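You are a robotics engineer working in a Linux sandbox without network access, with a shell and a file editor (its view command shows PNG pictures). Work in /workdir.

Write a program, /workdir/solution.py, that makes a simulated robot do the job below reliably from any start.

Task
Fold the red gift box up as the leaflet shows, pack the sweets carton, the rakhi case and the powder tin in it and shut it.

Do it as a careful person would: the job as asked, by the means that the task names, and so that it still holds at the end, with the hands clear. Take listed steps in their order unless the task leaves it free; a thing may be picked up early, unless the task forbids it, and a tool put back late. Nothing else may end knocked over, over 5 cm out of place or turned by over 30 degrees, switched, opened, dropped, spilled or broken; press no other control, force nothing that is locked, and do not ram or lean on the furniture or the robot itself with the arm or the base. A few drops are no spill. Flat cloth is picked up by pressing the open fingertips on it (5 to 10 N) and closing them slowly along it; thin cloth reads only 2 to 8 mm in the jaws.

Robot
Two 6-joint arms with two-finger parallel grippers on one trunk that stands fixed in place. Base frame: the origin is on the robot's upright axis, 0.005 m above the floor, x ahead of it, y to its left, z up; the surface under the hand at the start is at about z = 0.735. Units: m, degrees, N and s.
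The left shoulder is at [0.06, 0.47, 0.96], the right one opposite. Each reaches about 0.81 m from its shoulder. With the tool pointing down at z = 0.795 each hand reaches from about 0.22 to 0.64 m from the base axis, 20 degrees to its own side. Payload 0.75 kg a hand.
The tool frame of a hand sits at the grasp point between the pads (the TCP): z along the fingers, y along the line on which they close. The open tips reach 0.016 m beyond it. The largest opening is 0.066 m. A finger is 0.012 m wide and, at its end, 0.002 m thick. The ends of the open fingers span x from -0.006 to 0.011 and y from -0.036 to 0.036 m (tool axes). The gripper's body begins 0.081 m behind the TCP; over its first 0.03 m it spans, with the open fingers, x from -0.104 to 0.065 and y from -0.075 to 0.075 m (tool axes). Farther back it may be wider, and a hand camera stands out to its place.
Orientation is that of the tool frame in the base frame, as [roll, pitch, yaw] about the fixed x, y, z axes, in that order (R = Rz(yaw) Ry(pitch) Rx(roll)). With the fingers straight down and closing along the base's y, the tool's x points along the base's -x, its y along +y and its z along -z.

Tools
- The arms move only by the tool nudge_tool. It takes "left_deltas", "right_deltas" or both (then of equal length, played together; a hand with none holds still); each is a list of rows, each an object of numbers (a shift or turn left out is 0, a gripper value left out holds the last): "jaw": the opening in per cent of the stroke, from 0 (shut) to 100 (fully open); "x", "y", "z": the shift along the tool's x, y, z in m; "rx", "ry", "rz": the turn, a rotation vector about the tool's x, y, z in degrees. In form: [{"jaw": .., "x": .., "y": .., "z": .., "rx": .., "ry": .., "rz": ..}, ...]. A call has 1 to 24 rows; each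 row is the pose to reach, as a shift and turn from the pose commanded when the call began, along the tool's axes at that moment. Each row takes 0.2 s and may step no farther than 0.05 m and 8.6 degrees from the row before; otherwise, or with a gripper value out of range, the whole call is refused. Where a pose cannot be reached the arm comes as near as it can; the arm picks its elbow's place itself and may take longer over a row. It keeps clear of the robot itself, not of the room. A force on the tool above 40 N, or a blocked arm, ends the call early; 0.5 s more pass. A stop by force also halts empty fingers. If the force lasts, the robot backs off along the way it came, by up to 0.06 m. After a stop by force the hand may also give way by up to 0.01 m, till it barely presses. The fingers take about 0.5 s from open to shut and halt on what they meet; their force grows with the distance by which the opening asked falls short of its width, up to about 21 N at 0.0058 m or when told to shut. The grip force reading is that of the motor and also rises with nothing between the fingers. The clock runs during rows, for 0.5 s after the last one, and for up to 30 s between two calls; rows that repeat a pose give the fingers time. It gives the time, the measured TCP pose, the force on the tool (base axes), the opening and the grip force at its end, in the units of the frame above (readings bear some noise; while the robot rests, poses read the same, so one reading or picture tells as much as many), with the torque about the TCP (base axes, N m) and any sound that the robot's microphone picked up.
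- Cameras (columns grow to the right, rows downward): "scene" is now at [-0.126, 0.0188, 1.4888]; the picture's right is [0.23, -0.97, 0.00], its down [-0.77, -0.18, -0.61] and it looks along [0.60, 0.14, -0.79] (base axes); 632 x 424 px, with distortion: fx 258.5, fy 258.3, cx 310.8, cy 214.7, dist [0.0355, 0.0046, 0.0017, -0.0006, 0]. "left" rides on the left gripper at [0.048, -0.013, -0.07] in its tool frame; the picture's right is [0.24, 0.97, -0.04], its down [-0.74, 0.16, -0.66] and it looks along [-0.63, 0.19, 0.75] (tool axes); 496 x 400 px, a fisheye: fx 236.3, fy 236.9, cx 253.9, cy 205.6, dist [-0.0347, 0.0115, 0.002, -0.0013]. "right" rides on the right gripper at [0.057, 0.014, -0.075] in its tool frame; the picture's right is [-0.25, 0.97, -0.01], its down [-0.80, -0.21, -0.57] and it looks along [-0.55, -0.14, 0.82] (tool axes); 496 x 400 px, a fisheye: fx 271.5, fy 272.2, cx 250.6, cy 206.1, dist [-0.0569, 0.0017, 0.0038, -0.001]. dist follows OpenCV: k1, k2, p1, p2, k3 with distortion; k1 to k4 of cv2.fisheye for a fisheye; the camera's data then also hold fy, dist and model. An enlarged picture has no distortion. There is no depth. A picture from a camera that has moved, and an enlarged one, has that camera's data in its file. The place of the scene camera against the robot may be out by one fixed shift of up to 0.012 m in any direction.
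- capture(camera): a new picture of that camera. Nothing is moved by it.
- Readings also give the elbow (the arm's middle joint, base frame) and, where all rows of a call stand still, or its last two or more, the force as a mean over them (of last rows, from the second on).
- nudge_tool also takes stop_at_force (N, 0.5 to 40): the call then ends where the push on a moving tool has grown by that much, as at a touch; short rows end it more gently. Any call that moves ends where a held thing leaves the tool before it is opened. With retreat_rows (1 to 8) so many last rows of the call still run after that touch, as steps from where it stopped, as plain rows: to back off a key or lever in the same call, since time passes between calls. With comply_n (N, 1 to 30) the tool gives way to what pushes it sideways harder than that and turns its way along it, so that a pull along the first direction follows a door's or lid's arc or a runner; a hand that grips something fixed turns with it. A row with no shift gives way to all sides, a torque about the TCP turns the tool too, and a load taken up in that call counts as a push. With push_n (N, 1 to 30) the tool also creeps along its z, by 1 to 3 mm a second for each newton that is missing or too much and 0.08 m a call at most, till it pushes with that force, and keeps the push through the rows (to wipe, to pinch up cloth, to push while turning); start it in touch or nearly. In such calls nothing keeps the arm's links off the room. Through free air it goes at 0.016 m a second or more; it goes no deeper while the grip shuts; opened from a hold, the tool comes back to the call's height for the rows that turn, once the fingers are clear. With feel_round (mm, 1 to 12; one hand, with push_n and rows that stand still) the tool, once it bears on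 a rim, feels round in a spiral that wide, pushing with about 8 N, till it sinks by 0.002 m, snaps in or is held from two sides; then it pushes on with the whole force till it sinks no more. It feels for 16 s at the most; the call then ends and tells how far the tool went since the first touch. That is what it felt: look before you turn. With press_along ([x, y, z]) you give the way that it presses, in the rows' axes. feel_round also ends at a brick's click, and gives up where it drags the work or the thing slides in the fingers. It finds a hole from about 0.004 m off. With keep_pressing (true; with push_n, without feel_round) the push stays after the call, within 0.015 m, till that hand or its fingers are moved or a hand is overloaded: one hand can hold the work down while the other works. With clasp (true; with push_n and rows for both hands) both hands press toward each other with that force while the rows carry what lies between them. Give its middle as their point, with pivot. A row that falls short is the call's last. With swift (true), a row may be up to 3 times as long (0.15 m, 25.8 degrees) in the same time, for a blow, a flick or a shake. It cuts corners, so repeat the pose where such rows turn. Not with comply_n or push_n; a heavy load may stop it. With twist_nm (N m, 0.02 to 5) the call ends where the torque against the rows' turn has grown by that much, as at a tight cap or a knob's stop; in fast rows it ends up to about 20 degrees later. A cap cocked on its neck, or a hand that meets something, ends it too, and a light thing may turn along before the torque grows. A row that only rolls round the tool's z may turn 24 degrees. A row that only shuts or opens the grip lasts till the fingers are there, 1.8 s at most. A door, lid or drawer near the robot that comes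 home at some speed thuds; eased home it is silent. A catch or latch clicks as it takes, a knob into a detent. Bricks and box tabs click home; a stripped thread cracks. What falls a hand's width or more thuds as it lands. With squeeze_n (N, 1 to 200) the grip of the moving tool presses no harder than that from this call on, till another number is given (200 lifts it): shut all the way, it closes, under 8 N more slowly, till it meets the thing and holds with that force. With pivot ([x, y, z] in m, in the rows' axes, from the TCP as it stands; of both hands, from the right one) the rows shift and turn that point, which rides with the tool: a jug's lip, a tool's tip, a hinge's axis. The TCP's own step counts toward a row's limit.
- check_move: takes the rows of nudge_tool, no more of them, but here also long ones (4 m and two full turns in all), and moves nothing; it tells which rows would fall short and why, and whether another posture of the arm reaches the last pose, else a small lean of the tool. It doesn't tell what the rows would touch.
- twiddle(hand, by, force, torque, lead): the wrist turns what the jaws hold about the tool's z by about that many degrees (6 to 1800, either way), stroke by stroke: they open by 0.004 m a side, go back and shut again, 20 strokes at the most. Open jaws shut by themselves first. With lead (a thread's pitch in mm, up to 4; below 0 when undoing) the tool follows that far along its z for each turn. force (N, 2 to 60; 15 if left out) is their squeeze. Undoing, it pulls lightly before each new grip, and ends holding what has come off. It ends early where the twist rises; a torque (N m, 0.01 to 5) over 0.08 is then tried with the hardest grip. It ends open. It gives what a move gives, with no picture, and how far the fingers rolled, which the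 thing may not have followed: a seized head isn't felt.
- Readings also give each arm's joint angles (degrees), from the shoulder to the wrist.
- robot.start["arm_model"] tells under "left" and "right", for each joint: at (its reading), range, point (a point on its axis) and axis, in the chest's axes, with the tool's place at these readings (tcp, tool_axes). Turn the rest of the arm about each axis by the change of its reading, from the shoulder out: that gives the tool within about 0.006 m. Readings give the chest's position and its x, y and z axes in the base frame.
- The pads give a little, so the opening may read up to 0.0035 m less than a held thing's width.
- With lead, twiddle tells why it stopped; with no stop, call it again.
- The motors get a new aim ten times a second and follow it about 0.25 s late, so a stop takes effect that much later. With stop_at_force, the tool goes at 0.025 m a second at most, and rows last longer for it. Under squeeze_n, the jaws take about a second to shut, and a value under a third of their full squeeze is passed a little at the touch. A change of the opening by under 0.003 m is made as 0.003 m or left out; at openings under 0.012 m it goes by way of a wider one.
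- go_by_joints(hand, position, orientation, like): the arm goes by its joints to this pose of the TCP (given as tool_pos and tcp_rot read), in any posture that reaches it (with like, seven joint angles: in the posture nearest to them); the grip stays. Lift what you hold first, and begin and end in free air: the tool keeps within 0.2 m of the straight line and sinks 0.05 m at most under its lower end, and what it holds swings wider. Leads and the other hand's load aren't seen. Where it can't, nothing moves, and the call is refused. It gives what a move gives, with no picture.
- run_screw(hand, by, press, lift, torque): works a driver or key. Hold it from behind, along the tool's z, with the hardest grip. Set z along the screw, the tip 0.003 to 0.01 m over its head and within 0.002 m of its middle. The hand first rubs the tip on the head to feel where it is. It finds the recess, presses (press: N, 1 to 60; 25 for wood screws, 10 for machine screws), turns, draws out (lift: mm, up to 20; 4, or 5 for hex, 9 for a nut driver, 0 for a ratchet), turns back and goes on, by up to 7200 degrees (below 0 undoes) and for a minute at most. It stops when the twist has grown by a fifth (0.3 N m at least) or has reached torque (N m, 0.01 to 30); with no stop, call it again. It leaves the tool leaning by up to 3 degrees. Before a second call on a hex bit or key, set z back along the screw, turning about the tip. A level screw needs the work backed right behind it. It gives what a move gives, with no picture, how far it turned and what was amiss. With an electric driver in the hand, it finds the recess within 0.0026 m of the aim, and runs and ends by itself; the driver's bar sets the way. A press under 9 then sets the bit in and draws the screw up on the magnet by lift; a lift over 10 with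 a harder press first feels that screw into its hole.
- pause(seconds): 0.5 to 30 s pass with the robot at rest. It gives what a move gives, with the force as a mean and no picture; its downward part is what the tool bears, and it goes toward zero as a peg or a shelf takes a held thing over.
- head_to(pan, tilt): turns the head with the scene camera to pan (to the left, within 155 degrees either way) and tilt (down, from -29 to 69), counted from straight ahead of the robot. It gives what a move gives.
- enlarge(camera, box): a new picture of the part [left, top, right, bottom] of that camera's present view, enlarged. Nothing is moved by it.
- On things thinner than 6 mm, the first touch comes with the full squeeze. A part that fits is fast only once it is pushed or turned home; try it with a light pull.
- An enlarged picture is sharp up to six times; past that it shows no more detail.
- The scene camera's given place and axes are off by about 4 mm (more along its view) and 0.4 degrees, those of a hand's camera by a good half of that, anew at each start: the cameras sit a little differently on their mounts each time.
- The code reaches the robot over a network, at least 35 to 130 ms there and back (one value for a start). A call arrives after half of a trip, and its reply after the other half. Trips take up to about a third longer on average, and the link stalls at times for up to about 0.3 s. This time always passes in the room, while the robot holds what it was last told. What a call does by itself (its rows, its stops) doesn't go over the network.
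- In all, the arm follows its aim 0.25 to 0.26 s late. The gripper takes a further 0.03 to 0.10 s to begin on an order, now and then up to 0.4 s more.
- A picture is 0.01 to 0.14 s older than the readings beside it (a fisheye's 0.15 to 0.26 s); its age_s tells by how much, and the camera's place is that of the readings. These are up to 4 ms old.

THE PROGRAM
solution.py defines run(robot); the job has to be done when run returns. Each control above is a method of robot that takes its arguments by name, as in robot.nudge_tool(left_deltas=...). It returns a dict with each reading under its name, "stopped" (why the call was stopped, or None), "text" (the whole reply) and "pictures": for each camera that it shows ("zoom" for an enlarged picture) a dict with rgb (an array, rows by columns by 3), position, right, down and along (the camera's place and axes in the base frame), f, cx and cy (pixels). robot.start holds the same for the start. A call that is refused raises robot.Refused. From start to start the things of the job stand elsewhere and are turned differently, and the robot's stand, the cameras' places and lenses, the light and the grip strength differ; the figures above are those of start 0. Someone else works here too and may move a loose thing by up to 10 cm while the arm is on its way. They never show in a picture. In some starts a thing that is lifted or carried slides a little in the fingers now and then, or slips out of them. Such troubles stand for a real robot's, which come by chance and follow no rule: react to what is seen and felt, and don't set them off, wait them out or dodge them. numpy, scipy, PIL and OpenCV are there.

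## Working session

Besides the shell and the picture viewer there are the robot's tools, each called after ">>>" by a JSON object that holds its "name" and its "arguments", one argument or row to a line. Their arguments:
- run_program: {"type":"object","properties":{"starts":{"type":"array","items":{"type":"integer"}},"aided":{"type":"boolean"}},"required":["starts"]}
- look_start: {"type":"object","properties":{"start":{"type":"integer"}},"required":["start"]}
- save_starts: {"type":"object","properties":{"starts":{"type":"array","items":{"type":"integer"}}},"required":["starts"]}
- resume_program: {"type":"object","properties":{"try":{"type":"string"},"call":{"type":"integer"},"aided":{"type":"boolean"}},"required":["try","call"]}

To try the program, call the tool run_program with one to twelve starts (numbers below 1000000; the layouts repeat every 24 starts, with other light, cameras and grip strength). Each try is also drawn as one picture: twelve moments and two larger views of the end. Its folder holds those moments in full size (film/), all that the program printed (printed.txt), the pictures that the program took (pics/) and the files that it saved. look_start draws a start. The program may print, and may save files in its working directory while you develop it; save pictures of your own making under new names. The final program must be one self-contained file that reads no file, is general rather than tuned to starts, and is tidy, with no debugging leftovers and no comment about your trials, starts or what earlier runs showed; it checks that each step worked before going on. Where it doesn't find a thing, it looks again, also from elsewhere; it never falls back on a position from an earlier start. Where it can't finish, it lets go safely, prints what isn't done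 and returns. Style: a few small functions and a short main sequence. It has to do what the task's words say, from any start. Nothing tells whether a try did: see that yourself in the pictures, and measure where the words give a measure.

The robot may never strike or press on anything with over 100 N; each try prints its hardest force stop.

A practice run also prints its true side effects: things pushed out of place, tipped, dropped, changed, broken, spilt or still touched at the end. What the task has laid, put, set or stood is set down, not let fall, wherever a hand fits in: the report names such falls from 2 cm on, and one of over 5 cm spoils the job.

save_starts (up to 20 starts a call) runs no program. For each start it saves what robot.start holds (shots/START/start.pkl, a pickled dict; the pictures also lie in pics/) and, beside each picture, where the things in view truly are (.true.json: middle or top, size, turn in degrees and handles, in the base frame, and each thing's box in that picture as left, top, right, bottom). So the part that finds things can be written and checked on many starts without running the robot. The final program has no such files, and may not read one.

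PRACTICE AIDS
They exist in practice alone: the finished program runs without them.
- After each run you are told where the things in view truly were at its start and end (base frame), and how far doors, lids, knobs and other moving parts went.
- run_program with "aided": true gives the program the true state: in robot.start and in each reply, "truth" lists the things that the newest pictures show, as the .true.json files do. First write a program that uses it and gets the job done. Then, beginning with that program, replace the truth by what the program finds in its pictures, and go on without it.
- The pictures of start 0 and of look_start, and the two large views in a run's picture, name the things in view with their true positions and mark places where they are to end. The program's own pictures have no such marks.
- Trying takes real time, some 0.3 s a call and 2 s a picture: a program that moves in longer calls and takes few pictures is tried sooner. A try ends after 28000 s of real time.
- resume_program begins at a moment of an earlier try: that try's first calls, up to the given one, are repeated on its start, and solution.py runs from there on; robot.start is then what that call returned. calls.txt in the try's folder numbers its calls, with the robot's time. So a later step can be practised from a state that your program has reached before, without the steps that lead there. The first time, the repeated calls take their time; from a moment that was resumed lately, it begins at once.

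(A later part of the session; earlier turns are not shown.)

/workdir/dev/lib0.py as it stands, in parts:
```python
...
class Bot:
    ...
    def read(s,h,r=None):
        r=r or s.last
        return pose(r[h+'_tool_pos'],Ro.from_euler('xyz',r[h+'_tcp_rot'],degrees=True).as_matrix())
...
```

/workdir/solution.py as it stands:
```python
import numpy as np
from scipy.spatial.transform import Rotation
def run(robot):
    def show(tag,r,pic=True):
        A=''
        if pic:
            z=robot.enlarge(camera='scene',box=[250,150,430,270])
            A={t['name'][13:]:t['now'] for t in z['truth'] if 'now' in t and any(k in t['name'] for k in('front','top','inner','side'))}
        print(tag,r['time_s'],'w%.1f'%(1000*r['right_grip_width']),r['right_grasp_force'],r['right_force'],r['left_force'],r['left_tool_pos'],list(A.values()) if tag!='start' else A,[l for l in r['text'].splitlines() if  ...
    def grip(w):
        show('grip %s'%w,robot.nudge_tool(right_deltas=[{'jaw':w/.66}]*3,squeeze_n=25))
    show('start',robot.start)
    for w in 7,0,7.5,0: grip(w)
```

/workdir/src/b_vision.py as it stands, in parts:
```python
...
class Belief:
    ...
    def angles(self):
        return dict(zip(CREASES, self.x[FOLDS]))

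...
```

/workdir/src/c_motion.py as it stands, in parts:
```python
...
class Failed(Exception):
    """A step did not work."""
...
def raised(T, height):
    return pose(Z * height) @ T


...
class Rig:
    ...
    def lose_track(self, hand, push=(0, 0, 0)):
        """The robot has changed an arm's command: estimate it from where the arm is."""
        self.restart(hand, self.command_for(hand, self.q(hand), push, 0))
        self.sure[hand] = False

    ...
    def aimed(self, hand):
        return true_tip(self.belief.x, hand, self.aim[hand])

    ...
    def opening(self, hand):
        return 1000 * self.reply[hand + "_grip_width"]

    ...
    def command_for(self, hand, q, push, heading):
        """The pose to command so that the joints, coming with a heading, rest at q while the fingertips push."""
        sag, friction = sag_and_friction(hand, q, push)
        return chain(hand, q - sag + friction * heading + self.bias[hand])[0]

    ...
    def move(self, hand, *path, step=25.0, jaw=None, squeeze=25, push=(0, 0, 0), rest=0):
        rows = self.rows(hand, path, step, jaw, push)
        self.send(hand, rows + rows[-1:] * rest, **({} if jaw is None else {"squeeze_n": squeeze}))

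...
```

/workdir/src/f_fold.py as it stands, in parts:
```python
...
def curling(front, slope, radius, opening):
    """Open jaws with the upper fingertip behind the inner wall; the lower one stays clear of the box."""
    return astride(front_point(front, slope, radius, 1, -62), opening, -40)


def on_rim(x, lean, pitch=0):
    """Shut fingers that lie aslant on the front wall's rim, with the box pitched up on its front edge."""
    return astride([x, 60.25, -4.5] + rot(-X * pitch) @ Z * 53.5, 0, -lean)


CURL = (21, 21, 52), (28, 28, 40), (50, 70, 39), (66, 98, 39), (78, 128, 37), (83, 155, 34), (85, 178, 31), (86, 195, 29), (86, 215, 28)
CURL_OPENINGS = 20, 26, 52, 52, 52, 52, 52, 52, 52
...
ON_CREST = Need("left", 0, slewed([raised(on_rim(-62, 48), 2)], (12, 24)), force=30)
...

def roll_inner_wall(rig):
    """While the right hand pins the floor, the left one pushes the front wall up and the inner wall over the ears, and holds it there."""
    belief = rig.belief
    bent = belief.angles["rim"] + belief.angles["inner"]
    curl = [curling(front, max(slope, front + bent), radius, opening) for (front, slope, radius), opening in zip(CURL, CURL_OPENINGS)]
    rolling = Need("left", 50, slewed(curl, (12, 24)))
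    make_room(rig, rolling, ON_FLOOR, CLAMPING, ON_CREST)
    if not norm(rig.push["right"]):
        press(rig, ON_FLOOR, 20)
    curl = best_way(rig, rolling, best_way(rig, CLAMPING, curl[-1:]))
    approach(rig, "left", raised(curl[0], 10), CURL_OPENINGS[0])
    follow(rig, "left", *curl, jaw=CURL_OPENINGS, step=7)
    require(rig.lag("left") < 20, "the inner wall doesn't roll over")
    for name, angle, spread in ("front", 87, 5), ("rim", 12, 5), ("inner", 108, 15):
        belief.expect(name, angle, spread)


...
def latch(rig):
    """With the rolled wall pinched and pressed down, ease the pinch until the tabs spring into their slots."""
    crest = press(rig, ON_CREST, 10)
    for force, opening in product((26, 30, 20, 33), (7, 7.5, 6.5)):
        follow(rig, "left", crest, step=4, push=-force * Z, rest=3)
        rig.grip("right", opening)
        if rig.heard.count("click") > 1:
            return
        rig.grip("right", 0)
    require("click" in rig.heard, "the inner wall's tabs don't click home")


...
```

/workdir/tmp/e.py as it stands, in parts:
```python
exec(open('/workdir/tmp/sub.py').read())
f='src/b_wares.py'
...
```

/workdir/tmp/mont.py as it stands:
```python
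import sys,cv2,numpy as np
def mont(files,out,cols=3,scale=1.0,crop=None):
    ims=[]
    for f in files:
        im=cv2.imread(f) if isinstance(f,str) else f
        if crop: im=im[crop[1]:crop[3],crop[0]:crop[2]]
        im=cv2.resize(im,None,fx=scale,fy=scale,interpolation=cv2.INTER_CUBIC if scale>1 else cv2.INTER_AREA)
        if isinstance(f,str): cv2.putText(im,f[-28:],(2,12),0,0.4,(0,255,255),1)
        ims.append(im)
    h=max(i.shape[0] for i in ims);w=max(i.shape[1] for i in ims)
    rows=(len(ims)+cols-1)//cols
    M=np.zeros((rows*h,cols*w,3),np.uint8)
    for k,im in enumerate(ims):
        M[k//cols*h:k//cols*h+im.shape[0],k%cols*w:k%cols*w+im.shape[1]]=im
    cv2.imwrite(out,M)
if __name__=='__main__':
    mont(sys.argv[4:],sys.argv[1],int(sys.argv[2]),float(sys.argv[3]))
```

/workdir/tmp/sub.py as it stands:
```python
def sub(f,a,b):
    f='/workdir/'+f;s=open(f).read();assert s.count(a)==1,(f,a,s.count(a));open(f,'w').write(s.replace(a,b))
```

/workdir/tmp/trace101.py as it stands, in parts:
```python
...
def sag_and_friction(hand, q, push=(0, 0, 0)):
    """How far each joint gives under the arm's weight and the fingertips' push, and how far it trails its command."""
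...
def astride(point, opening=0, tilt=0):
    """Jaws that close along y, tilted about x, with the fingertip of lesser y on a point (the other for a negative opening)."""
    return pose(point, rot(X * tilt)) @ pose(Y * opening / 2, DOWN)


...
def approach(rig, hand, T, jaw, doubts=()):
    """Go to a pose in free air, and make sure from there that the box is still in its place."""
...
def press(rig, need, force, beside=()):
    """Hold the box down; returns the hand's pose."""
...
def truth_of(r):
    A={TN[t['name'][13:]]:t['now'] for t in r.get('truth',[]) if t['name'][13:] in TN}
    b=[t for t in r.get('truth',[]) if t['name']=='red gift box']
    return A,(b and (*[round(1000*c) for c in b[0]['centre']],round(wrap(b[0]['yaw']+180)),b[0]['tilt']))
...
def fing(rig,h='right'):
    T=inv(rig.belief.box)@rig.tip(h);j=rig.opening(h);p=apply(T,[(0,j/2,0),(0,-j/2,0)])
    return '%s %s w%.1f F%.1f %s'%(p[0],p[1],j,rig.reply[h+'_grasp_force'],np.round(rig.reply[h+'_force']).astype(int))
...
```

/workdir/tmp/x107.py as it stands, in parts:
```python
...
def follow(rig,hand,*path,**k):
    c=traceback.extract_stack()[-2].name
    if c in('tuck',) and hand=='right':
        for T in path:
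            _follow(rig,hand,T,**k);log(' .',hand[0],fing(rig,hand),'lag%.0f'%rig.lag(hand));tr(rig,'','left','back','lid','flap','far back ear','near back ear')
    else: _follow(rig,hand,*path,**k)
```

>>> {"name": "resume_program", "arguments": {
  "try": "115_start723",
  "call": 296,
  "aided": true
}}

```text
start 723: the program ran to its end; ended at 567 s after 9 calls; force stops 0; side effects: gift front is still touched; gift inner is still touched; gift roll is still touched; picture: runs/116_start723/film.png
truly, at the start (base frame, m): red gift box middle [0.373, -0.228, 0.75], turned -167.0 degrees; sweets carton middle [0.387, 0.113, 0.767], turned -72.0 degrees; red gift box inside top [0.373, -0.229, 0.751], turned -167.0 degrees; rakhi case middle [0.481, 0.135, 0.767], turned 13.0 degrees; powder tin middle [0.561, 0.141, 0.768], turned 9.0 degrees; small project board middle [0.485, 0.121, 0.753], turned 96.0 degrees; red gift box inner wall middle [0.338, -0.075, 0.75], turned to -0.0 degrees (shut 90.0, open 0.0); red gift box wall top middle [0.344, -0.102, 0.75], turned to -0.0 degrees (shut 90.0, open 0.0); red gift box front wall middle [0.35, -0.13, 0.75], turned to -0.0 degrees (shut 90.0, open 0.0); red gift box right front ear middle [0.236, -0.155, 0.75], turned to -0.0 degrees (shut 90.0, open 0.0); red gift box right side middle [0.258, -0.254, 0.75], turned to -0.0 degrees (shut 90.0, open 0.0); red gift box left front ear middle [0.464, -0.103, 0.75], turned to -0.0 degrees (shut 90.0, open 0.0); red gift box back wall middle [0.395, -0.326, 0.75], turned to -0.0 degrees (shut 90.0, open 0.0); red gift box right back ear middle [0.281, -0.352, 0.75], turned to 0.0 degrees (shut 90.0, open 0.0); red gift box left side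 middle [0.487, -0.202, 0.75], turned to -0.0 degrees (shut 90.0, open 0.0); red gift box left back ear middle [0.509, -0.3, 0.75], turned to 0.0 degrees (shut 90.0, open 0.0)
truly, at the end (base frame, m): red gift box middle [0.375, -0.203, 0.75], turned 169.0 degrees; sweets carton middle [0.387, 0.113, 0.767], turned -72.0 degrees; red gift box inside top [0.375, -0.204, 0.751], turned 169.0 degrees; rakhi case middle [0.481, 0.135, 0.767], turned 13.0 degrees; powder tin middle [0.561, 0.141, 0.768], turned 9.0 degrees; red gift box left front ear middle [0.451, -0.144, 0.776], turned to 89.6 degrees (shut 90.0, open 0.0); red gift box right front ear middle [0.328, -0.119, 0.776], turned to 89.6 degrees (shut 90.0, open 0.0); red gift box wall top middle [0.39, -0.131, 0.802], turned to 74.5 degrees (shut 90.0, open 0.0); red gift box inner wall middle [0.389, -0.135, 0.777], turned to 102.2 degrees (shut 90.0, open 0.0); red gift box front wall middle [0.39, -0.129, 0.776], turned to 89.5 degrees (shut 90.0, open 0.0); red gift box left side middle [0.465, -0.22, 0.776], turned to 88.6 degrees (shut 90.0, open 0.0); red gift box right side middle [0.285, -0.184, 0.776], turned to 88.6 degrees (shut 90.0, open 0.0); red gift box left back ear middle [0.446, -0.319, 0.776], turned to -1.2 degrees (shut 90.0, open 0.0); red gift box right back ear middle [0.266, -0.282, 0.776], turned to -0.4 degrees (shut 90.0, open 0.0); red gift box back wall middle [0.355, -0.301, 0.751], turned to -0.5 degrees (shut 90.0, open 0.0); small project board middle [0.485, 0.121, 0.753], turned 96.0 degrees
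truly, parts that move: red gift box inner wall turns from 90 (shut) to 0 (open) degrees: -0 at the start, -0.1 to 125.4 on the way, 102.2 at the end; red gift box wall top turns from 90 (shut) to 0 (open) degrees: -0 at the start, -4.4 to 74.7 on the way, 74.5 at the end; red gift box front wall turns from 90 (shut) to 0 (open) degrees: -0 at the start, -0.8 to 90.6 on the way, 89.5 at the end; red gift box right front ear turns from 90 (shut) to 0 (open) degrees: -0 at the start, -13.2 to 143.1 on the way, 89.6 at the end; red gift box right side turns from 90 (shut) to 0 (open) degrees: -0 at the start, -0 to 144.1 on the way, 88.6 at the end; red gift box left front ear turns from 90 (shut) to 0 (open) degrees: -0 at the start, -8.9 to 142.1 on the way, 89.6 at the end; red gift box back wall turns from 90 (shut) to 0 (open) degrees: -0 at the start, -1.3 to 1.8 on the way, -0.5 at the end; red gift box right back ear turns from 90 (shut) to 0 (open) degrees: 0 at the start, -13.1 to 0 on the way, -0.4 at the end
start 550.8 w5.3 26.7 [-4.7, -2.7, 2.6] [-0.8, 1.4, 30.0] [0.3367, -0.1192, 0.8156] {'left front ear': 89.9, 'right front ear': 89.9, 'wall top': 55.6, 'front wall': 90.4, 'inner wall': 124.0, 'left side': 88.3, 'right side': 88.3} []
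grip 7 553.0 w8.7 13.6 [5.4, 4.5, 0.3] [-0.3, -0.9, 30.9] [0.3366, -0.1187, 0.8142] [89.6, 89.6, 74.6, 101.8, 89.5, 88.6, 88.6] []
grip 0 559.1 w8.4 12.9 [5.2, 4.5, -0.7] [0.8, -0.2, 31.1] [0.3365, -0.1188, 0.8142] [89.6, 89.6, 74.6, 102.0, 89.5, 88.6, 88.6] []
grip 7.5 560.8 w8.4 13.0 [-2.7, -1.0, -0.6] [-0.9, 0.1, 30.7] [0.3365, -0.1188, 0.8142] [89.6, 89.6, 74.5, 102.1, 89.5, 88.6, 88.6] []
grip 0 567.0 w8.4 12.5 [-2.0, -2.0, 0.5] [-0.5, -0.1, 30.7] [0.3365, -0.1188, 0.8142] [89.6, 89.6, 74.5, 102.2, 89.5, 88.6, 88.6] []
```

```bash
cd /workdir
cat > tmp/x117.py <<'E'

def rebuilt(robot,push):
    rig=Rig(Spy(robot));rig.lose_track('right');rig.lose_track('left',-push*Z);rig.push['left']=-push*Z
    rig.heading['left']=np.sign(sag_and_friction('left',rig.q('left'))[0]-sag_and_friction('left',rig.q('left'),-push*Z)[0])
    rig.command['left']=rig.command_for('left',rig.q('left'),-push*Z,rig.heading['left'])
    return rig
def play(rig,seq):
    def show(tag):
        r=rig.reply;z=rig.robot.enlarge(camera='scene',box=[250,150,430,270]);A=truth_of(z)[0]
        print(tag,r['time_s'],'w%.1f'%rig.opening('right'),r['right_grasp_force'],'Fz',r['left_force'][2],[A.get(k) for k in('front','rim','inner','far front ear')],rig.heard.count('click'))
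    show('start')
    for s in seq.split():
        if s[0]=='g': rig.grip('right',float(s[1:]))
        else: rig.move('left',rig.aimed('left'),step=4,push=-float(s[1:])*Z,rest=3)
        show(s)
E
./rs - >/dev/null; cat tmp/x117.py >> solution.py; cat >> solution.py <<'E'
def run(robot): play(rebuilt(robot,10),'g7 g0 g7 p14 p18 p22 p26')
E
```

```text
(no output)
```

>>> {"name": "resume_program", "arguments": {
  "try": "115_start723",
  "call": 295,
  "aided": true
}}

```text
start 723: the program ran to its end; ended at 561 s after 15 calls; force stops 0; side effects: gift front is still touched; gift inner is still touched; gift roll is still touched; picture: runs/117_start723/film.png
truly, at the start (base frame, m): red gift box middle [0.373, -0.228, 0.75], turned -167.0 degrees; sweets carton middle [0.387, 0.113, 0.767], turned -72.0 degrees; red gift box inside top [0.373, -0.229, 0.751], turned -167.0 degrees; rakhi case middle [0.481, 0.135, 0.767], turned 13.0 degrees; powder tin middle [0.561, 0.141, 0.768], turned 9.0 degrees; small project board middle [0.485, 0.121, 0.753], turned 96.0 degrees; red gift box inner wall middle [0.338, -0.075, 0.75], turned to -0.0 degrees (shut 90.0, open 0.0); red gift box wall top middle [0.344, -0.102, 0.75], turned to -0.0 degrees (shut 90.0, open 0.0); red gift box front wall middle [0.35, -0.13, 0.75], turned to -0.0 degrees (shut 90.0, open 0.0); red gift box right front ear middle [0.236, -0.155, 0.75], turned to -0.0 degrees (shut 90.0, open 0.0); red gift box right side middle [0.258, -0.254, 0.75], turned to -0.0 degrees (shut 90.0, open 0.0); red gift box left front ear middle [0.464, -0.103, 0.75], turned to -0.0 degrees (shut 90.0, open 0.0); red gift box back wall middle [0.395, -0.326, 0.75],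 turned to -0.0 degrees (shut 90.0, open 0.0); red gift box right back ear middle [0.281, -0.352, 0.75], turned to 0.0 degrees (shut 90.0, open 0.0); red gift box left side middle [0.487, -0.202, 0.75], turned to -0.0 degrees (shut 90.0, open 0.0); red gift box left back ear middle [0.509, -0.3, 0.75], turned to 0.0 degrees (shut 90.0, open 0.0)
truly, at the end (base frame, m): red gift box middle [0.374, -0.203, 0.751], turned 168.0 degrees; sweets carton middle [0.387, 0.113, 0.767], turned -72.0 degrees; red gift box inside top [0.373, -0.204, 0.752], turned 168.0 degrees; rakhi case middle [0.481, 0.135, 0.767], turned 13.0 degrees; powder tin middle [0.561, 0.141, 0.768], turned 9.0 degrees; red gift box left front ear middle [0.45, -0.145, 0.776], turned to 89.6 degrees (shut 90.0, open 0.0); red gift box right front ear middle [0.329, -0.118, 0.776], turned to 89.6 degrees (shut 90.0, open 0.0); red gift box wall top middle [0.389, -0.131, 0.802], turned to 90.2 degrees (shut 90.0, open 0.0); red gift box inner wall middle [0.389, -0.134, 0.776], turned to 90.3 degrees (shut 90.0, open 0.0); red gift box front wall middle [0.39, -0.129, 0.776], turned to 89.5 degrees (shut 90.0, open 0.0); red gift box left side middle [0.463, -0.222, 0.777], turned to 89.2 degrees (shut 90.0, open 0.0); red gift box right side middle [0.285, -0.183, 0.777], turned to 89.2 degrees (shut 90.0, open 0.0); red gift box left back ear middle [0.442, -0.32, 0.778], turned to -1.2 degrees (shut 90.0, open 0.0); red gift box right back ear middle [0.263, -0.281, 0.778], turned to -0.4 degrees (shut 90.0, open 0.0); red gift box back wall middle [0.352, -0.301, 0.752], turned to -0.9 degrees (shut 90.0, open 0.0); small project board middle [0.485, 0.121, 0.753], turned 96.0 degrees
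truly, parts that move: red gift box inner wall turns from 90 (shut) to 0 (open) degrees: -0 at the start, -0.1 to 125.4 on the way, 90.3 at the end; red gift box wall top turns from 90 (shut) to 0 (open) degrees: -0 at the start, -4.4 to 90.2 on the way, 90.2 at the end; red gift box front wall turns from 90 (shut) to 0 (open) degrees: -0 at the start, -0.8 to 90.6 on the way, 89.5 at the end; red gift box right front ear turns from 90 (shut) to 0 (open) degrees: -0 at the start, -13.2 to 143.1 on the way, 89.6 at the end; red gift box right side turns from 90 (shut) to 0 (open) degrees: -0 at the start, -0 to 144.1 on the way, 89.2 at the end; red gift box left front ear turns from 90 (shut) to 0 (open) degrees: -0 at the start, -8.9 to 142.1 on the way, 89.6 at the end; red gift box back wall turns from 90 (shut) to 0 (open) degrees: -0 at the start, -2 to 1.8 on the way, -0.9 at the end; red gift box right back ear turns from 90 (shut) to 0 (open) degrees: 0 at the start, -13.1 to 0 on the way, -0.4 at the end
start 549.0 w5.3 27.3 Fz 8.2 [90.4, 55.1, 124.5, 90.0] 0
g7 551.1 w7.0 1.6 Fz 9.4 [90.3, 58.2, 120.6, 89.9] 0
g0 552.7 w5.3 27.0 Fz 9.1 [90.3, 58.4, 121.3, 89.8] 0
g7 554.4 w7.0 0.8 Fz 8.9 [90.1, 60.7, 118.3, 89.8] 0
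p14 556.1 w6.7 0.9 Fz 13.4 [89.9, 66.5, 112.9, 89.6] 0
p18 557.9 w6.7 0.9 Fz 18.7 [89.5, 88.1, 92.3, 89.6] 2
p22 559.6 w6.7 1.2 Fz 23.9 [89.5, 88.2, 92.3, 89.6] 2
p26 561.3 w6.7 0.9 Fz 29.5 [89.5, 90.2, 90.3, 89.6] 2
```

```bash
cd /workdir; cat >> solution.py <<'E'
def run(robot): play(rebuilt(robot,10),'g9 p26 p10 g0 g8 p26 p10 g0 g6 p26 p10 g0 g7.5 p26')
E
```

```text
(no output)
```

>>> {"name": "resume_program", "arguments": {
  "try": "115_start723",
  "call": 295,
  "aided": true
}}

```text
start 723: the program ran to its end; ended at 574 s after 29 calls; force stops 0; side effects: gift front is still touched; gift roll is still touched; picture: runs/118_start723/film.png
truly, at the start (base frame, m): red gift box middle [0.373, -0.228, 0.75], turned -167.0 degrees; sweets carton middle [0.387, 0.113, 0.767], turned -72.0 degrees; red gift box inside top [0.373, -0.229, 0.751], turned -167.0 degrees; rakhi case middle [0.481, 0.135, 0.767], turned 13.0 degrees; powder tin middle [0.561, 0.141, 0.768], turned 9.0 degrees; small project board middle [0.485, 0.121, 0.753], turned 96.0 degrees; red gift box inner wall middle [0.338, -0.075, 0.75], turned to -0.0 degrees (shut 90.0, open 0.0); red gift box wall top middle [0.344, -0.102, 0.75], turned to -0.0 degrees (shut 90.0, open 0.0); red gift box front wall middle [0.35, -0.13, 0.75], turned to -0.0 degrees (shut 90.0, open 0.0); red gift box right front ear middle [0.236, -0.155, 0.75], turned to -0.0 degrees (shut 90.0, open 0.0); red gift box right side middle [0.258, -0.254, 0.75], turned to -0.0 degrees (shut 90.0, open 0.0); red gift box left front ear middle [0.464, -0.103, 0.75], turned to -0.0 degrees (shut 90.0, open 0.0); red gift box back wall middle [0.395, -0.326, 0.75], turned to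 -0.0 degrees (shut 90.0, open 0.0); red gift box right back ear middle [0.281, -0.352, 0.75], turned to 0.0 degrees (shut 90.0, open 0.0); red gift box left side middle [0.487, -0.202, 0.75], turned to -0.0 degrees (shut 90.0, open 0.0); red gift box left back ear middle [0.509, -0.3, 0.75], turned to 0.0 degrees (shut 90.0, open 0.0)
truly, at the end (base frame, m): red gift box middle [0.372, -0.202, 0.751], turned 167.0 degrees; sweets carton middle [0.387, 0.113, 0.767], turned -72.0 degrees; red gift box inside top [0.372, -0.203, 0.752], turned 167.0 degrees; powder tin middle [0.561, 0.141, 0.768], turned 9.0 degrees; red gift box right front ear middle [0.329, -0.117, 0.776], turned to 89.6 degrees (shut 90.0, open 0.0); red gift box wall top middle [0.389, -0.131, 0.802], turned to 90.6 degrees (shut 90.0, open 0.0); red gift box inner wall middle [0.388, -0.134, 0.776], turned to 89.9 degrees (shut 90.0, open 0.0); red gift box front wall middle [0.39, -0.129, 0.776], turned to 89.5 degrees (shut 90.0, open 0.0); red gift box left side middle [0.461, -0.223, 0.777], turned to 89.2 degrees (shut 90.0, open 0.0); red gift box right side middle [0.283, -0.181, 0.777], turned to 89.2 degrees (shut 90.0, open 0.0); red gift box left back ear middle [0.439, -0.32, 0.779], turned to -1.1 degrees (shut 90.0, open 0.0); red gift box right back ear middle [0.26, -0.278, 0.779], turned to -0.4 degrees (shut 90.0, open 0.0); red gift box back wall middle [0.349, -0.3, 0.752], turned to -1.2 degrees (shut 90.0, open 0.0); small project board middle [0.485, 0.121, 0.753], turned 96.0 degrees; red gift box left lid wing middle [0.431, -0.423, 0.752], turned to 1.3 degrees (shut 90.0, open 0.0); red gift box lid middle [0.327, -0.395, 0.751], turned to -0.5 degrees (shut 90.0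, open 0.0)
truly, parts that move: red gift box inner wall turns from 90 (shut) to 0 (open) degrees: -0 at the start, -0 to 124.6 on the way, 89.9 at the end; red gift box wall top turns from 90 (shut) to 0 (open) degrees: -0 at the start, -0 to 90.6 on the way, 90.6 at the end; red gift box front wall turns from 90 (shut) to 0 (open) degrees: -0 at the start, -0 to 90.5 on the way, 89.5 at the end; red gift box right front ear turns from 90 (shut) to 0 (open) degrees: -0 at the start, -0 to 90.1 on the way, 89.6 at the end; red gift box right side turns from 90 (shut) to 0 (open) degrees: -0 at the start, -0 to 89.2 on the way, 89.2 at the end; red gift box left front ear turns from 90 (shut) to 0 (open) degrees: -0 at the start, -0 to -0 on the way, -0 at the end; red gift box back wall turns from 90 (shut) to 0 (open) degrees: -0 at the start, -1.7 to -0 on the way, -1.2 at the end; red gift box right back ear turns from 90 (shut) to 0 (open) degrees: 0 at the start, -0.4 to 0 on the way, -0.4 at the end
start 549.0 w5.3 27.3 Fz 8.2 [90.4, 55.1, 124.4, None] 0
g9 551.1 w9.0 1.5 Fz 9.6 [90.1, 57.4, 118.9, None] 0
p26 553.1 w8.7 0.8 Fz 29.3 [89.6, 74.5, 102.9, None] 0
p10 555.0 w8.7 1.4 Fz 7.2 [89.6, 74.4, 102.9, None] 0
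g0 556.6 w5.3 21.1 Fz 5.4 [89.8, 72.0, 108.3, None] 0
g8 558.0 w9.0 0.6 Fz 6.5 [89.8, 72.6, 105.4, None] 0
p26 560.1 w8.7 0.1 Fz 32.2 [89.6, 74.5, 103.2, None] 0
p10 562.0 w9.0 0.6 Fz 8.1 [90.0, 73.8, 103.9, None] 0
g0 563.5 w5.3 26.7 Fz 7.3 [90.1, 71.8, 108.5, None] 0
g6 564.9 w5.3 19.8 Fz 5.8 [89.8, 71.8, 108.4, None] 0
p26 567.0 w5.6 20.4 Fz 30.7 [89.7, 74.1, 106.2, None] 0
p10 568.9 w5.6 19.6 Fz 6.3 [89.7, 75.3, 105.1, None] 0
g0 570.2 w5.6 19.9 Fz 6.3 [89.7, 75.3, 105.1, None] 0
g7.5 571.6 w7.3 1.4 Fz 6.1 [89.7, 73.1, 105.9, None] 0
p26 573.7 w7.0 0.8 Fz 28.8 [89.5, 90.6, 89.9, None] 2
```

```bash
cd /workdir && python3 - <<'E'
exec(open('tmp/sub.py').read())
sub('src/f_fold.py','''    """With the rolled wall pinched and pressed down, ease the pinch until the tabs spring into their slots."""
    crest = press(rig, ON_CREST, 10)
    for force, opening in product((26, 30, 20, 33), (7, 7.5, 6.5)):
        follow(rig, "left", crest, step=4, push=-force * Z, rest=3)
        rig.grip("right", opening)
        if rig.heard.count("click") > 1:
            return
        rig.grip("right", 0)
''','''    """Ease the pinch so that the tabs stand over their slots, and press the rolled wall down; if they miss, pinch it anew."""
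    crest = press(rig, ON_CREST, 10)
    for force, opening in product((24, 25, 26, 28), (7, 7.4, 6.7)):
        rig.grip("right", opening)
        follow(rig, "left", crest, step=4, push=-force * Z, rest=3)
        if rig.heard.count("click") > 1:
            return
        follow(rig, "left", crest, step=4, push=-10 * Z, rest=3)
        rig.grip("right", 0)
''')
E
P=runs/115_start723/pics; python3 tmp/mont.py tmp/m.png 3 0.9 $P/393_zoom.png $P/397_zoom.png $P/398_right.png $P/412_zoom.png $P/430_zoom.png $P/443_zoom.png $P/502_zoom.png $P/538_zoom.png $P/572_zoom.png
```

```text
(no output)
```

```bash
cd /workdir && grep -n -A13 "^def latch" src/f_fold.py; ls -la tmp/m.png
```

```text
223:def latch(rig):
224-    """Ease the pinch so that the tabs stand over their slots, and press the rolled wall down; if they miss, pinch it anew."""
225-    crest = press(rig, ON_CREST, 10)
226-    for force, opening in product((24, 25, 26, 28), (7, 7.4, 6.7)):
227-        rig.grip("right", opening)
228-        follow(rig, "left", crest, step=4, push=-force * Z, rest=3)
229-        if rig.heard.count("click") > 1:
230-            return
231-        follow(rig, "left", crest, step=4, push=-10 * Z, rest=3)
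232-        rig.grip("right", 0)
233-    require("click" in rig.heard, "the inner wall's tabs don't click home")
234-
235-
236-def lock_front(rig):
-rw-r--r-- 1 agent agent 2211179 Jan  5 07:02 tmp/m.png
```

View /workdir/tmp/m.png

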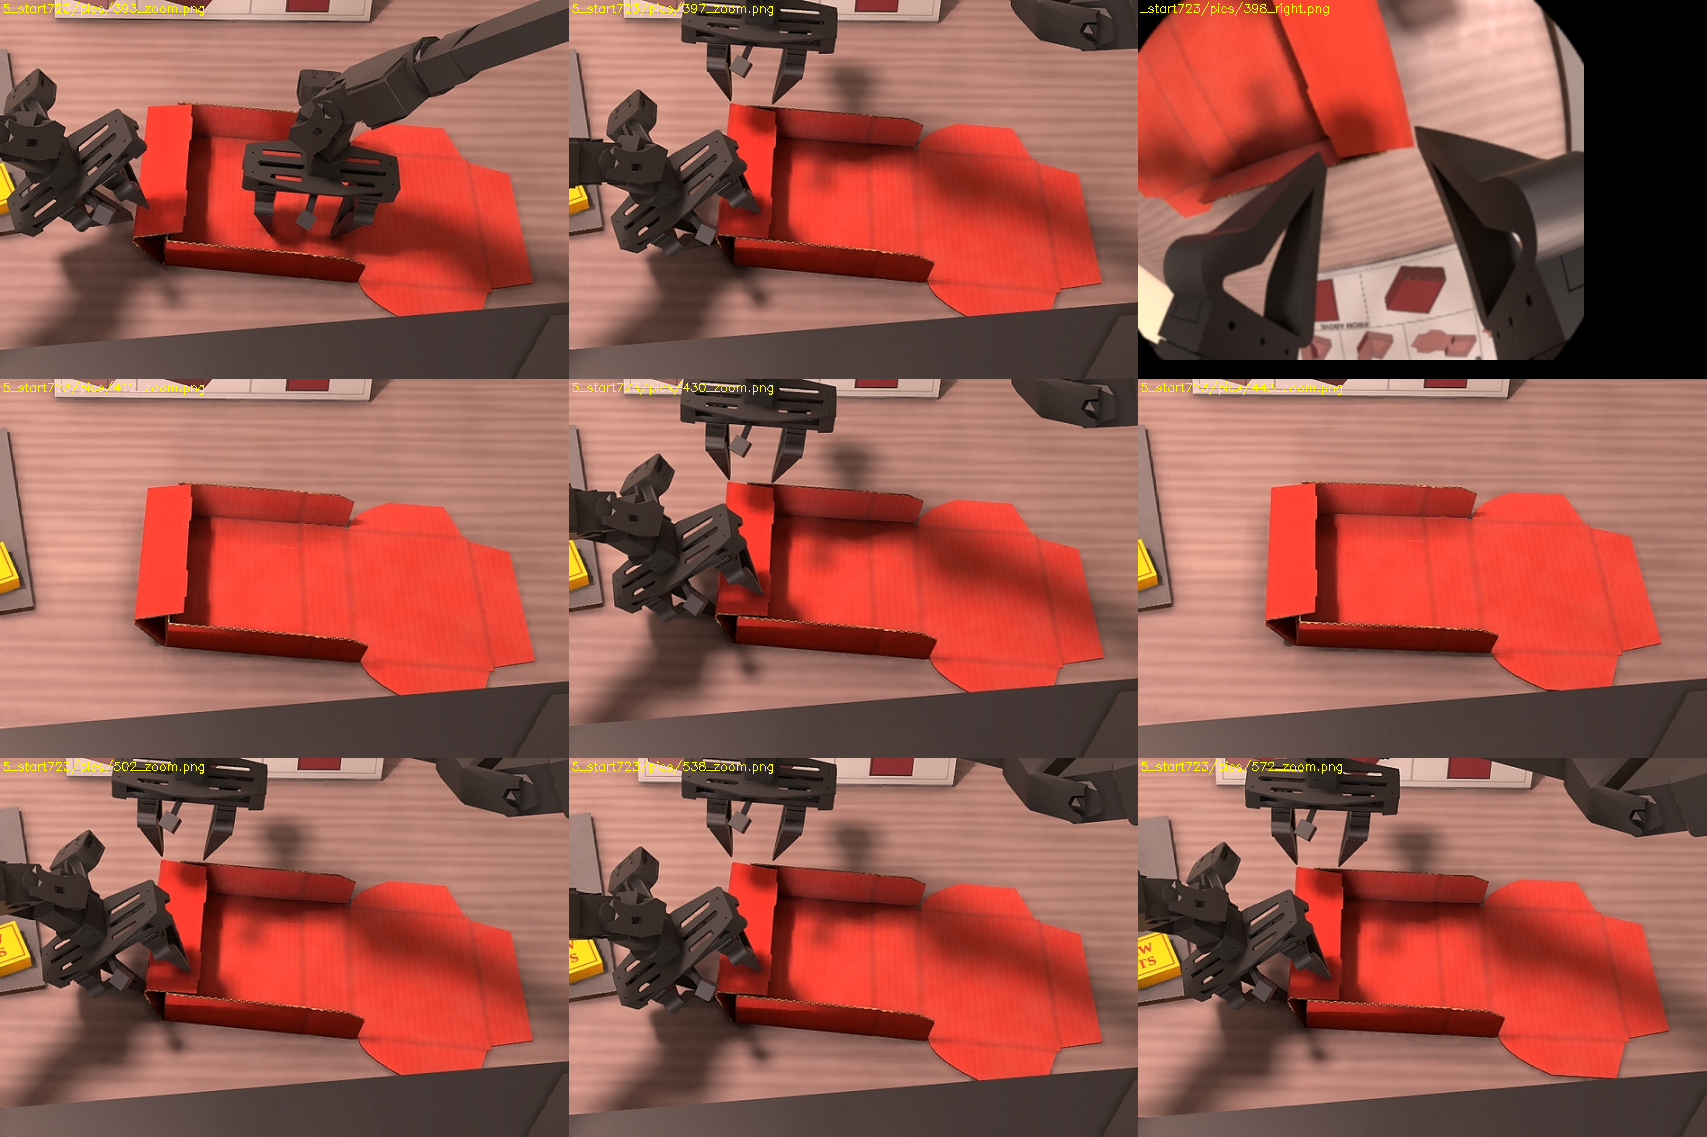

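```bash
cd /workdir
python3 - <<'E'
exec(open('tmp/sub.py').read())
sub('src/f_fold.py','''def on_rim(x, lean, pitch=0):''','''def behind_front(front, radius, lean, opening):
    """Open jaws with the lower fingertip behind the front wall and the upper one over the inner wall."""
    return astride([-62, 75.25, 0] + rot(X * front) @ Y * radius, -opening, -lean)


def on_rim(x, lean, pitch=0):''')
sub('src/f_fold.py','''def roll_inner_wall(rig):''','''def rolling_over(angles):
    """The poses and openings that roll the inner wall over; one that is bent far already can't take the front wall up with it."""
    bent, front = angles["rim"] + angles["inner"], angles["front"]
    if bent < 70:
        return [curling(at, max(slope, at + bent), radius, jaw) for (at, slope, radius), jaw in zip(CURL, CURL_OPENINGS)], CURL_OPENINGS
    stages = (front - 25, 58, 55), (front, 45, 55), (42 + front / 2, 45, 47), (85, 45, 40), (85, 44, 40), (85, 29, 40)
    openings = 66, 66, 60, 50, 37, 37, 37
    return [behind_front(*stage, jaw) for stage, jaw in zip(stages, openings)] + [curling(*CURL[-1], openings[-1])], openings


def roll_inner_wall(rig):''')
sub('src/f_fold.py','''    bent = belief.angles["rim"] + belief.angles["inner"]
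    curl = [curling(front, max(slope, front + bent), radius, opening) for (front, slope, radius), opening in zip(CURL, CURL_OPENINGS)]
''','''    curl, openings = rolling_over(belief.angles)
''')
sub('src/f_fold.py','''    approach(rig, "left", raised(curl[0], 10), CURL_OPENINGS[0])
    follow(rig, "left", *curl, jaw=CURL_OPENINGS, step=7)''','''    approach(rig, "left", raised(curl[0], 10), openings[0])
    follow(rig, "left", *curl, jaw=openings, step=7)''')
E
cat dev/e1.py; cat tmp/x107.py; grep -n -i "look\|saved\|==" runs/101_start487/log.txt | sed -n '18,45p' | cut -c1-150
```

```text
RESUME,LASTSTEP,TRIES=None,99,1
_let,_grip,_slide,_wait=let_go,Rig.grip,slide,Rig.wait
def let_go(rig):
    import sys
    e=sys.exc_info()
    if e[1]:
        log('MISHAP',e[1],[f.name for f in traceback.extract_tb(e[2])][1:]);MIS.extend([1]*(not any(w in str(traceback.extract_tb(e[2])) for w in('rock_side','move_gift'))));save(rig,'mishap')
        if len(MIS)>=TRIES: tr(rig,'end','scene','');raise StopIteration
    _let(rig)
MIS=[]
def grip2(rig,h,w,*a):
    r=_grip(rig,h,w,*a);c=traceback.extract_stack()[-2].name
    if w==0 or c in('latch','lock_front'): log(' grip',c,h[0],w,fing(rig,h))
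    if c in('latch','lock_front'): tr(rig,'',h,'front','rim','inner')
    return r
def gifts(rig): return ' '.join('%s%s%.0f/%s'%(t['name'][0],apply(inv(rig.belief.box),1000*np.array(t['centre'])).round().astype(int),wrap(t['yaw']-rig.belief.x[5]),t.get('tilt')) for t in rig.robot.last.get('truth',[]) if t['name'] in GIFTS)
_fa=find_again
def find_again(rig,n):
    try: _fa(rig,n)
    finally: log('  found',rig.robot.n,n[0],apply(inv(rig.belief.box),rig.blocks[n].frame[:3,3]).round(),'true',gifts(rig))
def slide(rig,g,*a): log(' slide',g[:2,3],'%.0f'%bearing(g[:3,0]));_slide(rig,g,*a)
def wait2(rig,t): _wait(rig,t);log(' wait',fing(rig));tr(rig,'peak','scene',*[n for n,c in zip(CREASES,np.diag(rig.belief.cov)[FOLDS]) if c>30])
Rig.grip,Rig.wait=grip2,wait2
TRACE={}
_send=Rig.send
def send2(rig,h,*a,**k):
    _send(rig,h,*a,**k);st=[f for f in traceback.extract_stack() if f.name not in('send2','send0','move','follow','travel','withdraw')][-1]
    if st.name in TRACE: log(' .',h[0],fing(rig,h));tr(rig,'','scene',*TRACE[st.name]);save(rig)
Rig.send=send2
def run(robot):
    rig=load(robot,'/workdir/runs/%s/state%d.pkl'%RESUME[:2]) if RESUME else Rig(Spy(robot))
    with suppress(StopIteration):
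        for k,(w,step,creases) in list(enumerate(STEPS))[RESUME[2] if RESUME else 0:LASTSTEP+1]:
            if c:=attempt(rig,step,creases): print('stopped',w,c);return
            save(rig,'next step %d'%(k+1))
        let_go(rig);tr(rig,'end','scene','')
_follow=follow
def follow(rig,hand,*path,**k):
    c=traceback.extract_stack()[-2].name
    if c in('tuck',) and hand=='right':
        for T in path:
            _follow(rig,hand,T,**k);log(' .',hand[0],fing(rig,hand),'lag%.0f'%rig.lag(hand));tr(rig,'','left','back','lid','flap','far back ear','near back ear')
    else: _follow(rig,hand,*path,**k)
40:   look 213 0.82 [ 356.9 -251.6  -10.5] (366, -248, 740, -10, 0) far side 30/29.3
43:   look 229 0.81 [ 356.9 -251.7  -10.6] (366, -248, 740, -11, 0) far side 47/46.8
46:   look 244 0.75 [ 352.6 -252.6  -10.5] (361, -249, 740, -10, 0) far side 87/84.7
47:== saved 244 next step 2 t=394
48:== saved 265 next step 3 t=442
49:   look 268 0.81 [ 354.  -252.7  -10.7] (361, -249, 740, -10, 0) 
50:   look 276 0.62 [ 353.9 -252.4  -10.7] (361, -249, 740, -10, 0) 
54:   look 287 0.66 [ 354.8 -252.2  -10.5] (362, -248, 741, -10, 0) far front ear 87/84.3
55:   look 291 0.56 [ 354.6 -252.2  -10.5] (362, -248, 741, -10, 0) 
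59:   look 302 0.64 [ 354.8 -252.2  -10.5] (362, -248, 740, -10, 0) near front ear 84/84.6
60:== saved 304 next step 4 t=525
62:   look 307 0.75 [ 353.8 -250.1  -10.3] (361, -246, 740, -10, 0) 
64:   look 314 0.85 [ 371.7 -256.2    8.9] (379, -252, 740, 9, 0) 
65:   look 318 0.7 [ 371.4 -256.2    8.9] (379, -252, 740, 9, 0) 
68:   look 329 0.85 [ 373.2 -255.     8.9] (380, -251, 740, 9, 0) rim 2/14.5 inner 45/31.8
69:   look 332 0.84 [ 373.1 -255.     9. ] (381, -251, 740, 9, 0) rim 3/14.4 inner 46/32.0
72:   look 346 0.8 [ 372.9 -254.9    9. ] (380, -251, 740, 9, 0) front 36/36.4 inner 16/14.5
74:   look 350 0.79 [ 372.  -255.7    9.1] (380, -252, 740, 9, 0) 
76:   look 357 0.78 [ 386.3 -254.4   -7.8] (394, -251, 740, -8, 0) 
77:   look 360 0.77 [ 386.1 -254.2   -7.8] (394, -251, 740, -8, 0) 
78:   look 366 0.72 [ 386.2 -254.4   -7.8] (394, -251, 740, -8, 0) 
79:   look 371 0.63 [ 386.2 -254.5   -7.9] (394, -251, 740, -8, 0) front 87/88.7 rim 11/11.2 inner 109/85.4 near front ear 85/89.4
83:   look 384 0.78 [ 382.4 -252.5   -7.8] (389, -249, 740, -7, 0) rim 90/54.1 inner 90/125.4 far side 90/88.2 near side 90/88.2 near front ear 90/90.
93:   look 404 0.77 [ 378.1 -248.6  -11.5] (385, -245, 740, -11, 0) 
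94:== saved 404 next step 5 t=694
95:   look 408 0.82 [ 378.  -248.1  -11.4] (385, -245, 740, -11, 0) 
96:   look 414 0.8 [ 378.4 -248.8  -11.5] (385, -245, 740, -11, 0) 
100:   look 425 0.79 [ 378.4 -248.5  -11.5] (385, -245, 740, -11, 0) far side 94/91.0 far back ear 85/84.4
```

```bash
cd /workdir && cat > tmp/x119.py <<'E'

_follow=follow
def follow(rig,hand,*path,**k):
    c=traceback.extract_stack()[-2].name
    if c=='roll_inner_wall' and rig.retrying and STEPWISE:
        for T,j in zip(path,k.pop('jaw')):
            _follow(rig,hand,T,jaw=[j],**k);log(' .',hand[0],fing(rig,hand),'lag%.0f'%rig.lag(hand));tr(rig,'','scene','front','rim','inner','far front ear','near front ear')
    else: _follow(rig,hand,*path,**k)
_latch=latch
def latch(rig):
    if len(MIS)>=FAILS: return _latch(rig)
    crest=press(rig,ON_CREST,10);rig.grip('right',10);follow(rig,'left',crest,step=4,push=-24*Z,rest=20);raise Failed('provoked')
STEPWISE,FAILS=1,1
E
./rs 101_start487 366 4 4 2; cat tmp/x119.py >> solution.py
```

```text
(no output)
```

>>> {"name": "resume_program", "arguments": {
  "try": "101_start487",
  "call": 366,
  "aided": true
}}

```text
start 487: the program ran to its end; ended at 791 s after 105 calls; force stops 0; side effects: none; picture: runs/119_start487/film.png
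truly, at the start (base frame, m): red gift box middle [0.375, -0.298, 0.74], turned -165.0 degrees; sweets carton middle [0.41, 0.031, 0.757], turned -66.0 degrees; red gift box inside top [0.375, -0.299, 0.741], turned -165.0 degrees; rakhi case middle [0.503, -0.005, 0.757], turned 169.0 degrees; powder tin middle [0.579, -0.024, 0.758], turned 164.0 degrees; red gift box back wall middle [0.401, -0.395, 0.74], turned to -0.0 degrees (shut 90.0, open 0.0); small project board middle [0.498, 0.011, 0.743], turned 78.0 degrees; red gift box left side middle [0.488, -0.267, 0.74], turned to -0.0 degrees (shut 90.0, open 0.0); red gift box left back ear middle [0.514, -0.364, 0.74], turned to 0.0 degrees (shut 90.0, open 0.0); red gift box inner wall middle [0.333, -0.146, 0.74], turned to -0.0 degrees (shut 90.0, open 0.0); red gift box wall top middle [0.341, -0.173, 0.74], turned to -0.0 degrees (shut 90.0, open 0.0); red gift box front wall middle [0.348, -0.201, 0.74], turned to -0.0 degrees (shut 90.0, open 0.0); red gift box lid middle [0.427, -0.489, 0.74], turned to 0.0 degrees (shut 90.0, open 0.0); red gift box right side middle [0.262, -0.329, 0.74], turned to 0.0 degrees (shut 90.0, open 0.0); red gift box right back ear middle [0.288, -0.425, 0.74], turned to 0.0 degrees (shut 90.0, open 0.0); red gift box left front ear middle [0.461, -0.169, 0.74], turned to -0.0 degrees (shut 90.0, open 0.0)
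truly, at the end (base frame, m): red gift box middle [0.381, -0.237, 0.74], turned 170.0 degrees; sweets carton middle [0.41, 0.031, 0.757], turned -66.0 degrees; red gift box inside top [0.381, -0.239, 0.741], turned 170.0 degrees; rakhi case middle [0.503, -0.005, 0.757], turned 169.0 degrees; powder tin middle [0.579, -0.024, 0.758], turned 164.0 degrees; red gift box lid flap middle [0.332, -0.524, 0.74], turned to 0.9 degrees (shut 90.0, open 0.0); red gift box right lid wing middle [0.241, -0.418, 0.74], turned to 0.2 degrees (shut 90.0, open 0.0); red gift box lid middle [0.347, -0.432, 0.74], turned to -0.0 degrees (shut 90.0, open 0.0); red gift box left lid wing middle [0.453, -0.454, 0.74], turned to 1.0 degrees (shut 90.0, open 0.0); red gift box right back ear middle [0.274, -0.321, 0.766], turned to -0.2 degrees (shut 90.0, open 0.0); red gift box back wall middle [0.364, -0.337, 0.74], turned to -0.0 degrees (shut 90.0, open 0.0); red gift box left back ear middle [0.454, -0.351, 0.766], turned to 0.1 degrees (shut 90.0, open 0.0)
truly, parts that move: red gift box back wall turns from 90 (shut) to 0 (open) degrees: -0 at the start, -2.2 to 1.7 on the way, -0 at the end; red gift box left side turns from 90 (shut) to 0 (open) degrees: -0 at the start, -0 to 143.1 on the way, 89.2 at the end; red gift box left back ear turns from 90 (shut) to 0 (open) degrees: 0 at the start, -11 to 0.3 on the way, 0.1 at the end; red gift box inner wall turns from 90 (shut) to 0 (open) degrees: -0 at the start, -1.4 to 126.2 on the way, 90.2 at the end; red gift box wall top turns from 90 (shut) to 0 (open) degrees: -0 at the start, -4.4 to 90.5 on the way, 89 at the end; red gift box front wall turns from 90 (shut) to 0 (open) degrees: -0 at the start, -4.7 to 91.5 on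 the way, 89.5 at the end; red gift box lid turns from 90 (shut) to 0 (open) degrees: 0 at the start, -0.7 to 5.3 on the way, -0 at the end; red gift box right side turns from 90 (shut) to 0 (open) degrees: 0 at the start, 0 to 145.3 on the way, 89.2 at the end
```

```bash
cd /workdir && cut -c1-190 runs/119_start487/log.txt
```

```text
   look 369 0.77 [ 386.1 -254.3   -7.8] (394, -251, 740, -8, 0) front 36/36.2 inner 18/14.4 far side 87/85.1 far front ear 86/? near side 83/81.1 near front ear 85/85.0
   look 374 0.76 [ 386.  -254.7   -8. ] (393, -251, 740, -8, 0) front 86/86.7 rim 10/12.7 inner 92/87.8 near front ear 85/89.0
 grip pinch_inner_wall r 0 [62.1 82.9 23.4] [62.  66.1 23.3] w16.8 F16.5 [0 0 4]
 grip pinch_inner_wall r 0 [60.2 77.4 12.7] [60.2 72.1 12.7] w5.3 F25.1 [-4 -2  4]
 grip pinch_inner_wall r 0 [60.2 77.3 12.7] [60.2 72.  12.7] w5.3 F25.0 [-4 -3  2]
   look 388 0.79 [ 380.2 -251.6   -8. ] (387, -248, 740, -8, 0) front 89/90.5 rim 90/54.1 inner 90/125.4 far side 90/88.2 far front ear 90/90.0 near side 90/88.2 near front ear 90/90.0
 grip latch r 10 [67.6 75.1 12. ] [67.5 64.8 12. ] w10.3 F0.7 [1 1 3]
   395  {'front': 90, 'rim': 59, 'inner': 115} (387, -248, 740, -8, 0)
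MISHAP provoked ['lock_front', 'latch']
== saved 396 mishap t=686
   look 406 0.52 [ 376.7 -260.9   -8.1] (387, -240, 740, -8, 0) front 29/? rim 8/? inner 48/? near side 84/?
   look 409 0.53 [ 376.9 -260.9   -8.1] (387, -240, 740, -8, 0) front 29/51.9 rim 8/40.7 inner 79/71.0 far front ear 89/84.7
   look 413 0.51 [ 376.8 -260.8   -8.2] (387, -240, 740, -8, 0) front 29/51.9 inner 79/71.0
   look 422 0.47 0.51 [ 379.2 -243.8   -8.1] (387, -240, 740, -8, 0) front 29/51.7 rim 8/40.7 inner 79/71.0 far front ear 89/84.5
 . l [-65.1 133.1   3.3] [-56.9  96.4  57.4] w65.9 F0.1 [-6  8  5] lag1
   425  {'front': 52, 'rim': 41, 'inner': 71, 'far front ear': 84, 'near front ear': 85} (387, -240, 740, -8, 0)
 . l [-65.4 113.2  23.5] [-57.7  76.3  77.6] w65.9 F0.2 [ 1 -1 -7] lag2
   427  {'front': 52, 'rim': 41, 'inner': 71, 'far front ear': 84, 'near front ear': 85} (387, -240, 740, -8, 0)
 . l [-64.8  99.7  37.1] [-56.3  60.2  80.1] w59.0 F0.2 [-7 12  4] lag2
   429  {'front': 59, 'rim': 40, 'inner': 68, 'far front ear': 85, 'near front ear': 86} (387, -240, 740, -8, 0)
 . l [-62.8  80.8  43.4] [-54.4  43.2  76. ] w50.4 F0.8 [-8 17  3] lag4
   431  {'front': 86, 'rim': 38, 'inner': 65, 'far front ear': 89, 'near front ear': 100} (387, -240, 740, -8, 0)
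 . l [-62.3  79.8  43.8] [-56.1  52.4  67.2] w36.5 F0.1 [ 10 -19  -6] lag3
   433  {'front': 87, 'rim': 38, 'inner': 65, 'far front ear': 89, 'near front ear': 89} (387, -240, 740, -8, 0)
 . l [-61.9  79.   29.4] [-55.9  51.6  53. ] w36.7 F0.5 [-5 11  5] lag4
   435  {'front': 88, 'rim': 38, 'inner': 65, 'far front ear': 89, 'near front ear': 89} (387, -240, 740, -8, 0)
 . l [-62.2  81.   20.7] [-56.   53.3  45.1] w37.4 F1.9 [  6 -10   3] lag4
   437  {'front': 89, 'rim': 32, 'inner': 91, 'far front ear': 90, 'near front ear': 89} (387, -240, 740, -8, 0)
   look 440 0.75 [ 378.5 -242.8   -8.1] (386, -239, 740, -8, 0) front 88/88.7 rim 13/39.4 inner 118/94.2
 grip pinch_inner_wall r 0 [60.8 72.6 24.8] [60.8 67.3 24.8] w5.3 F25.8 [0 1 4]
 grip pinch_inner_wall r 0 [60.8 72.6 24.8] [60.8 67.3 24.8] w5.3 F25.9 [1 0 4]
   look 451 0.8 [ 377.  -244.9   -8. ] (384, -241, 740, -8, 0) rim 90/60.1 inner 90/119.8 near side 89/88.3
 grip latch r 7 [62.1 75.8 24.7] [62.1 69.1 24.7] w6.7 F1.7 [0 0 3]
   458  {'front': 90, 'rim': 73, 'inner': 106} (383, -241, 741, -8, 1)
  !! 459 heard: click, click
 grip lock_front r 26 [61.5 84.8 23. ] [61.5 59.  23.1] w25.8 F0.3 [-4 -2  3]
   463  {'front': 90, 'rim': 89, 'inner': 90} (381, -237, 740, -10, 0)
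   look 466 0.79 [ 374.4 -241.1  -10.2] (381, -237, 740, -10, 0) 
== saved 466 next step 5 t=782
   471 end {'back': 0, 'lid': 0, 'flap': 1, 'far back ear': 0, 'far wing': 1, 'near back ear': 0, 'near wing': 0} (381, -237, 740, -10, 0)
```

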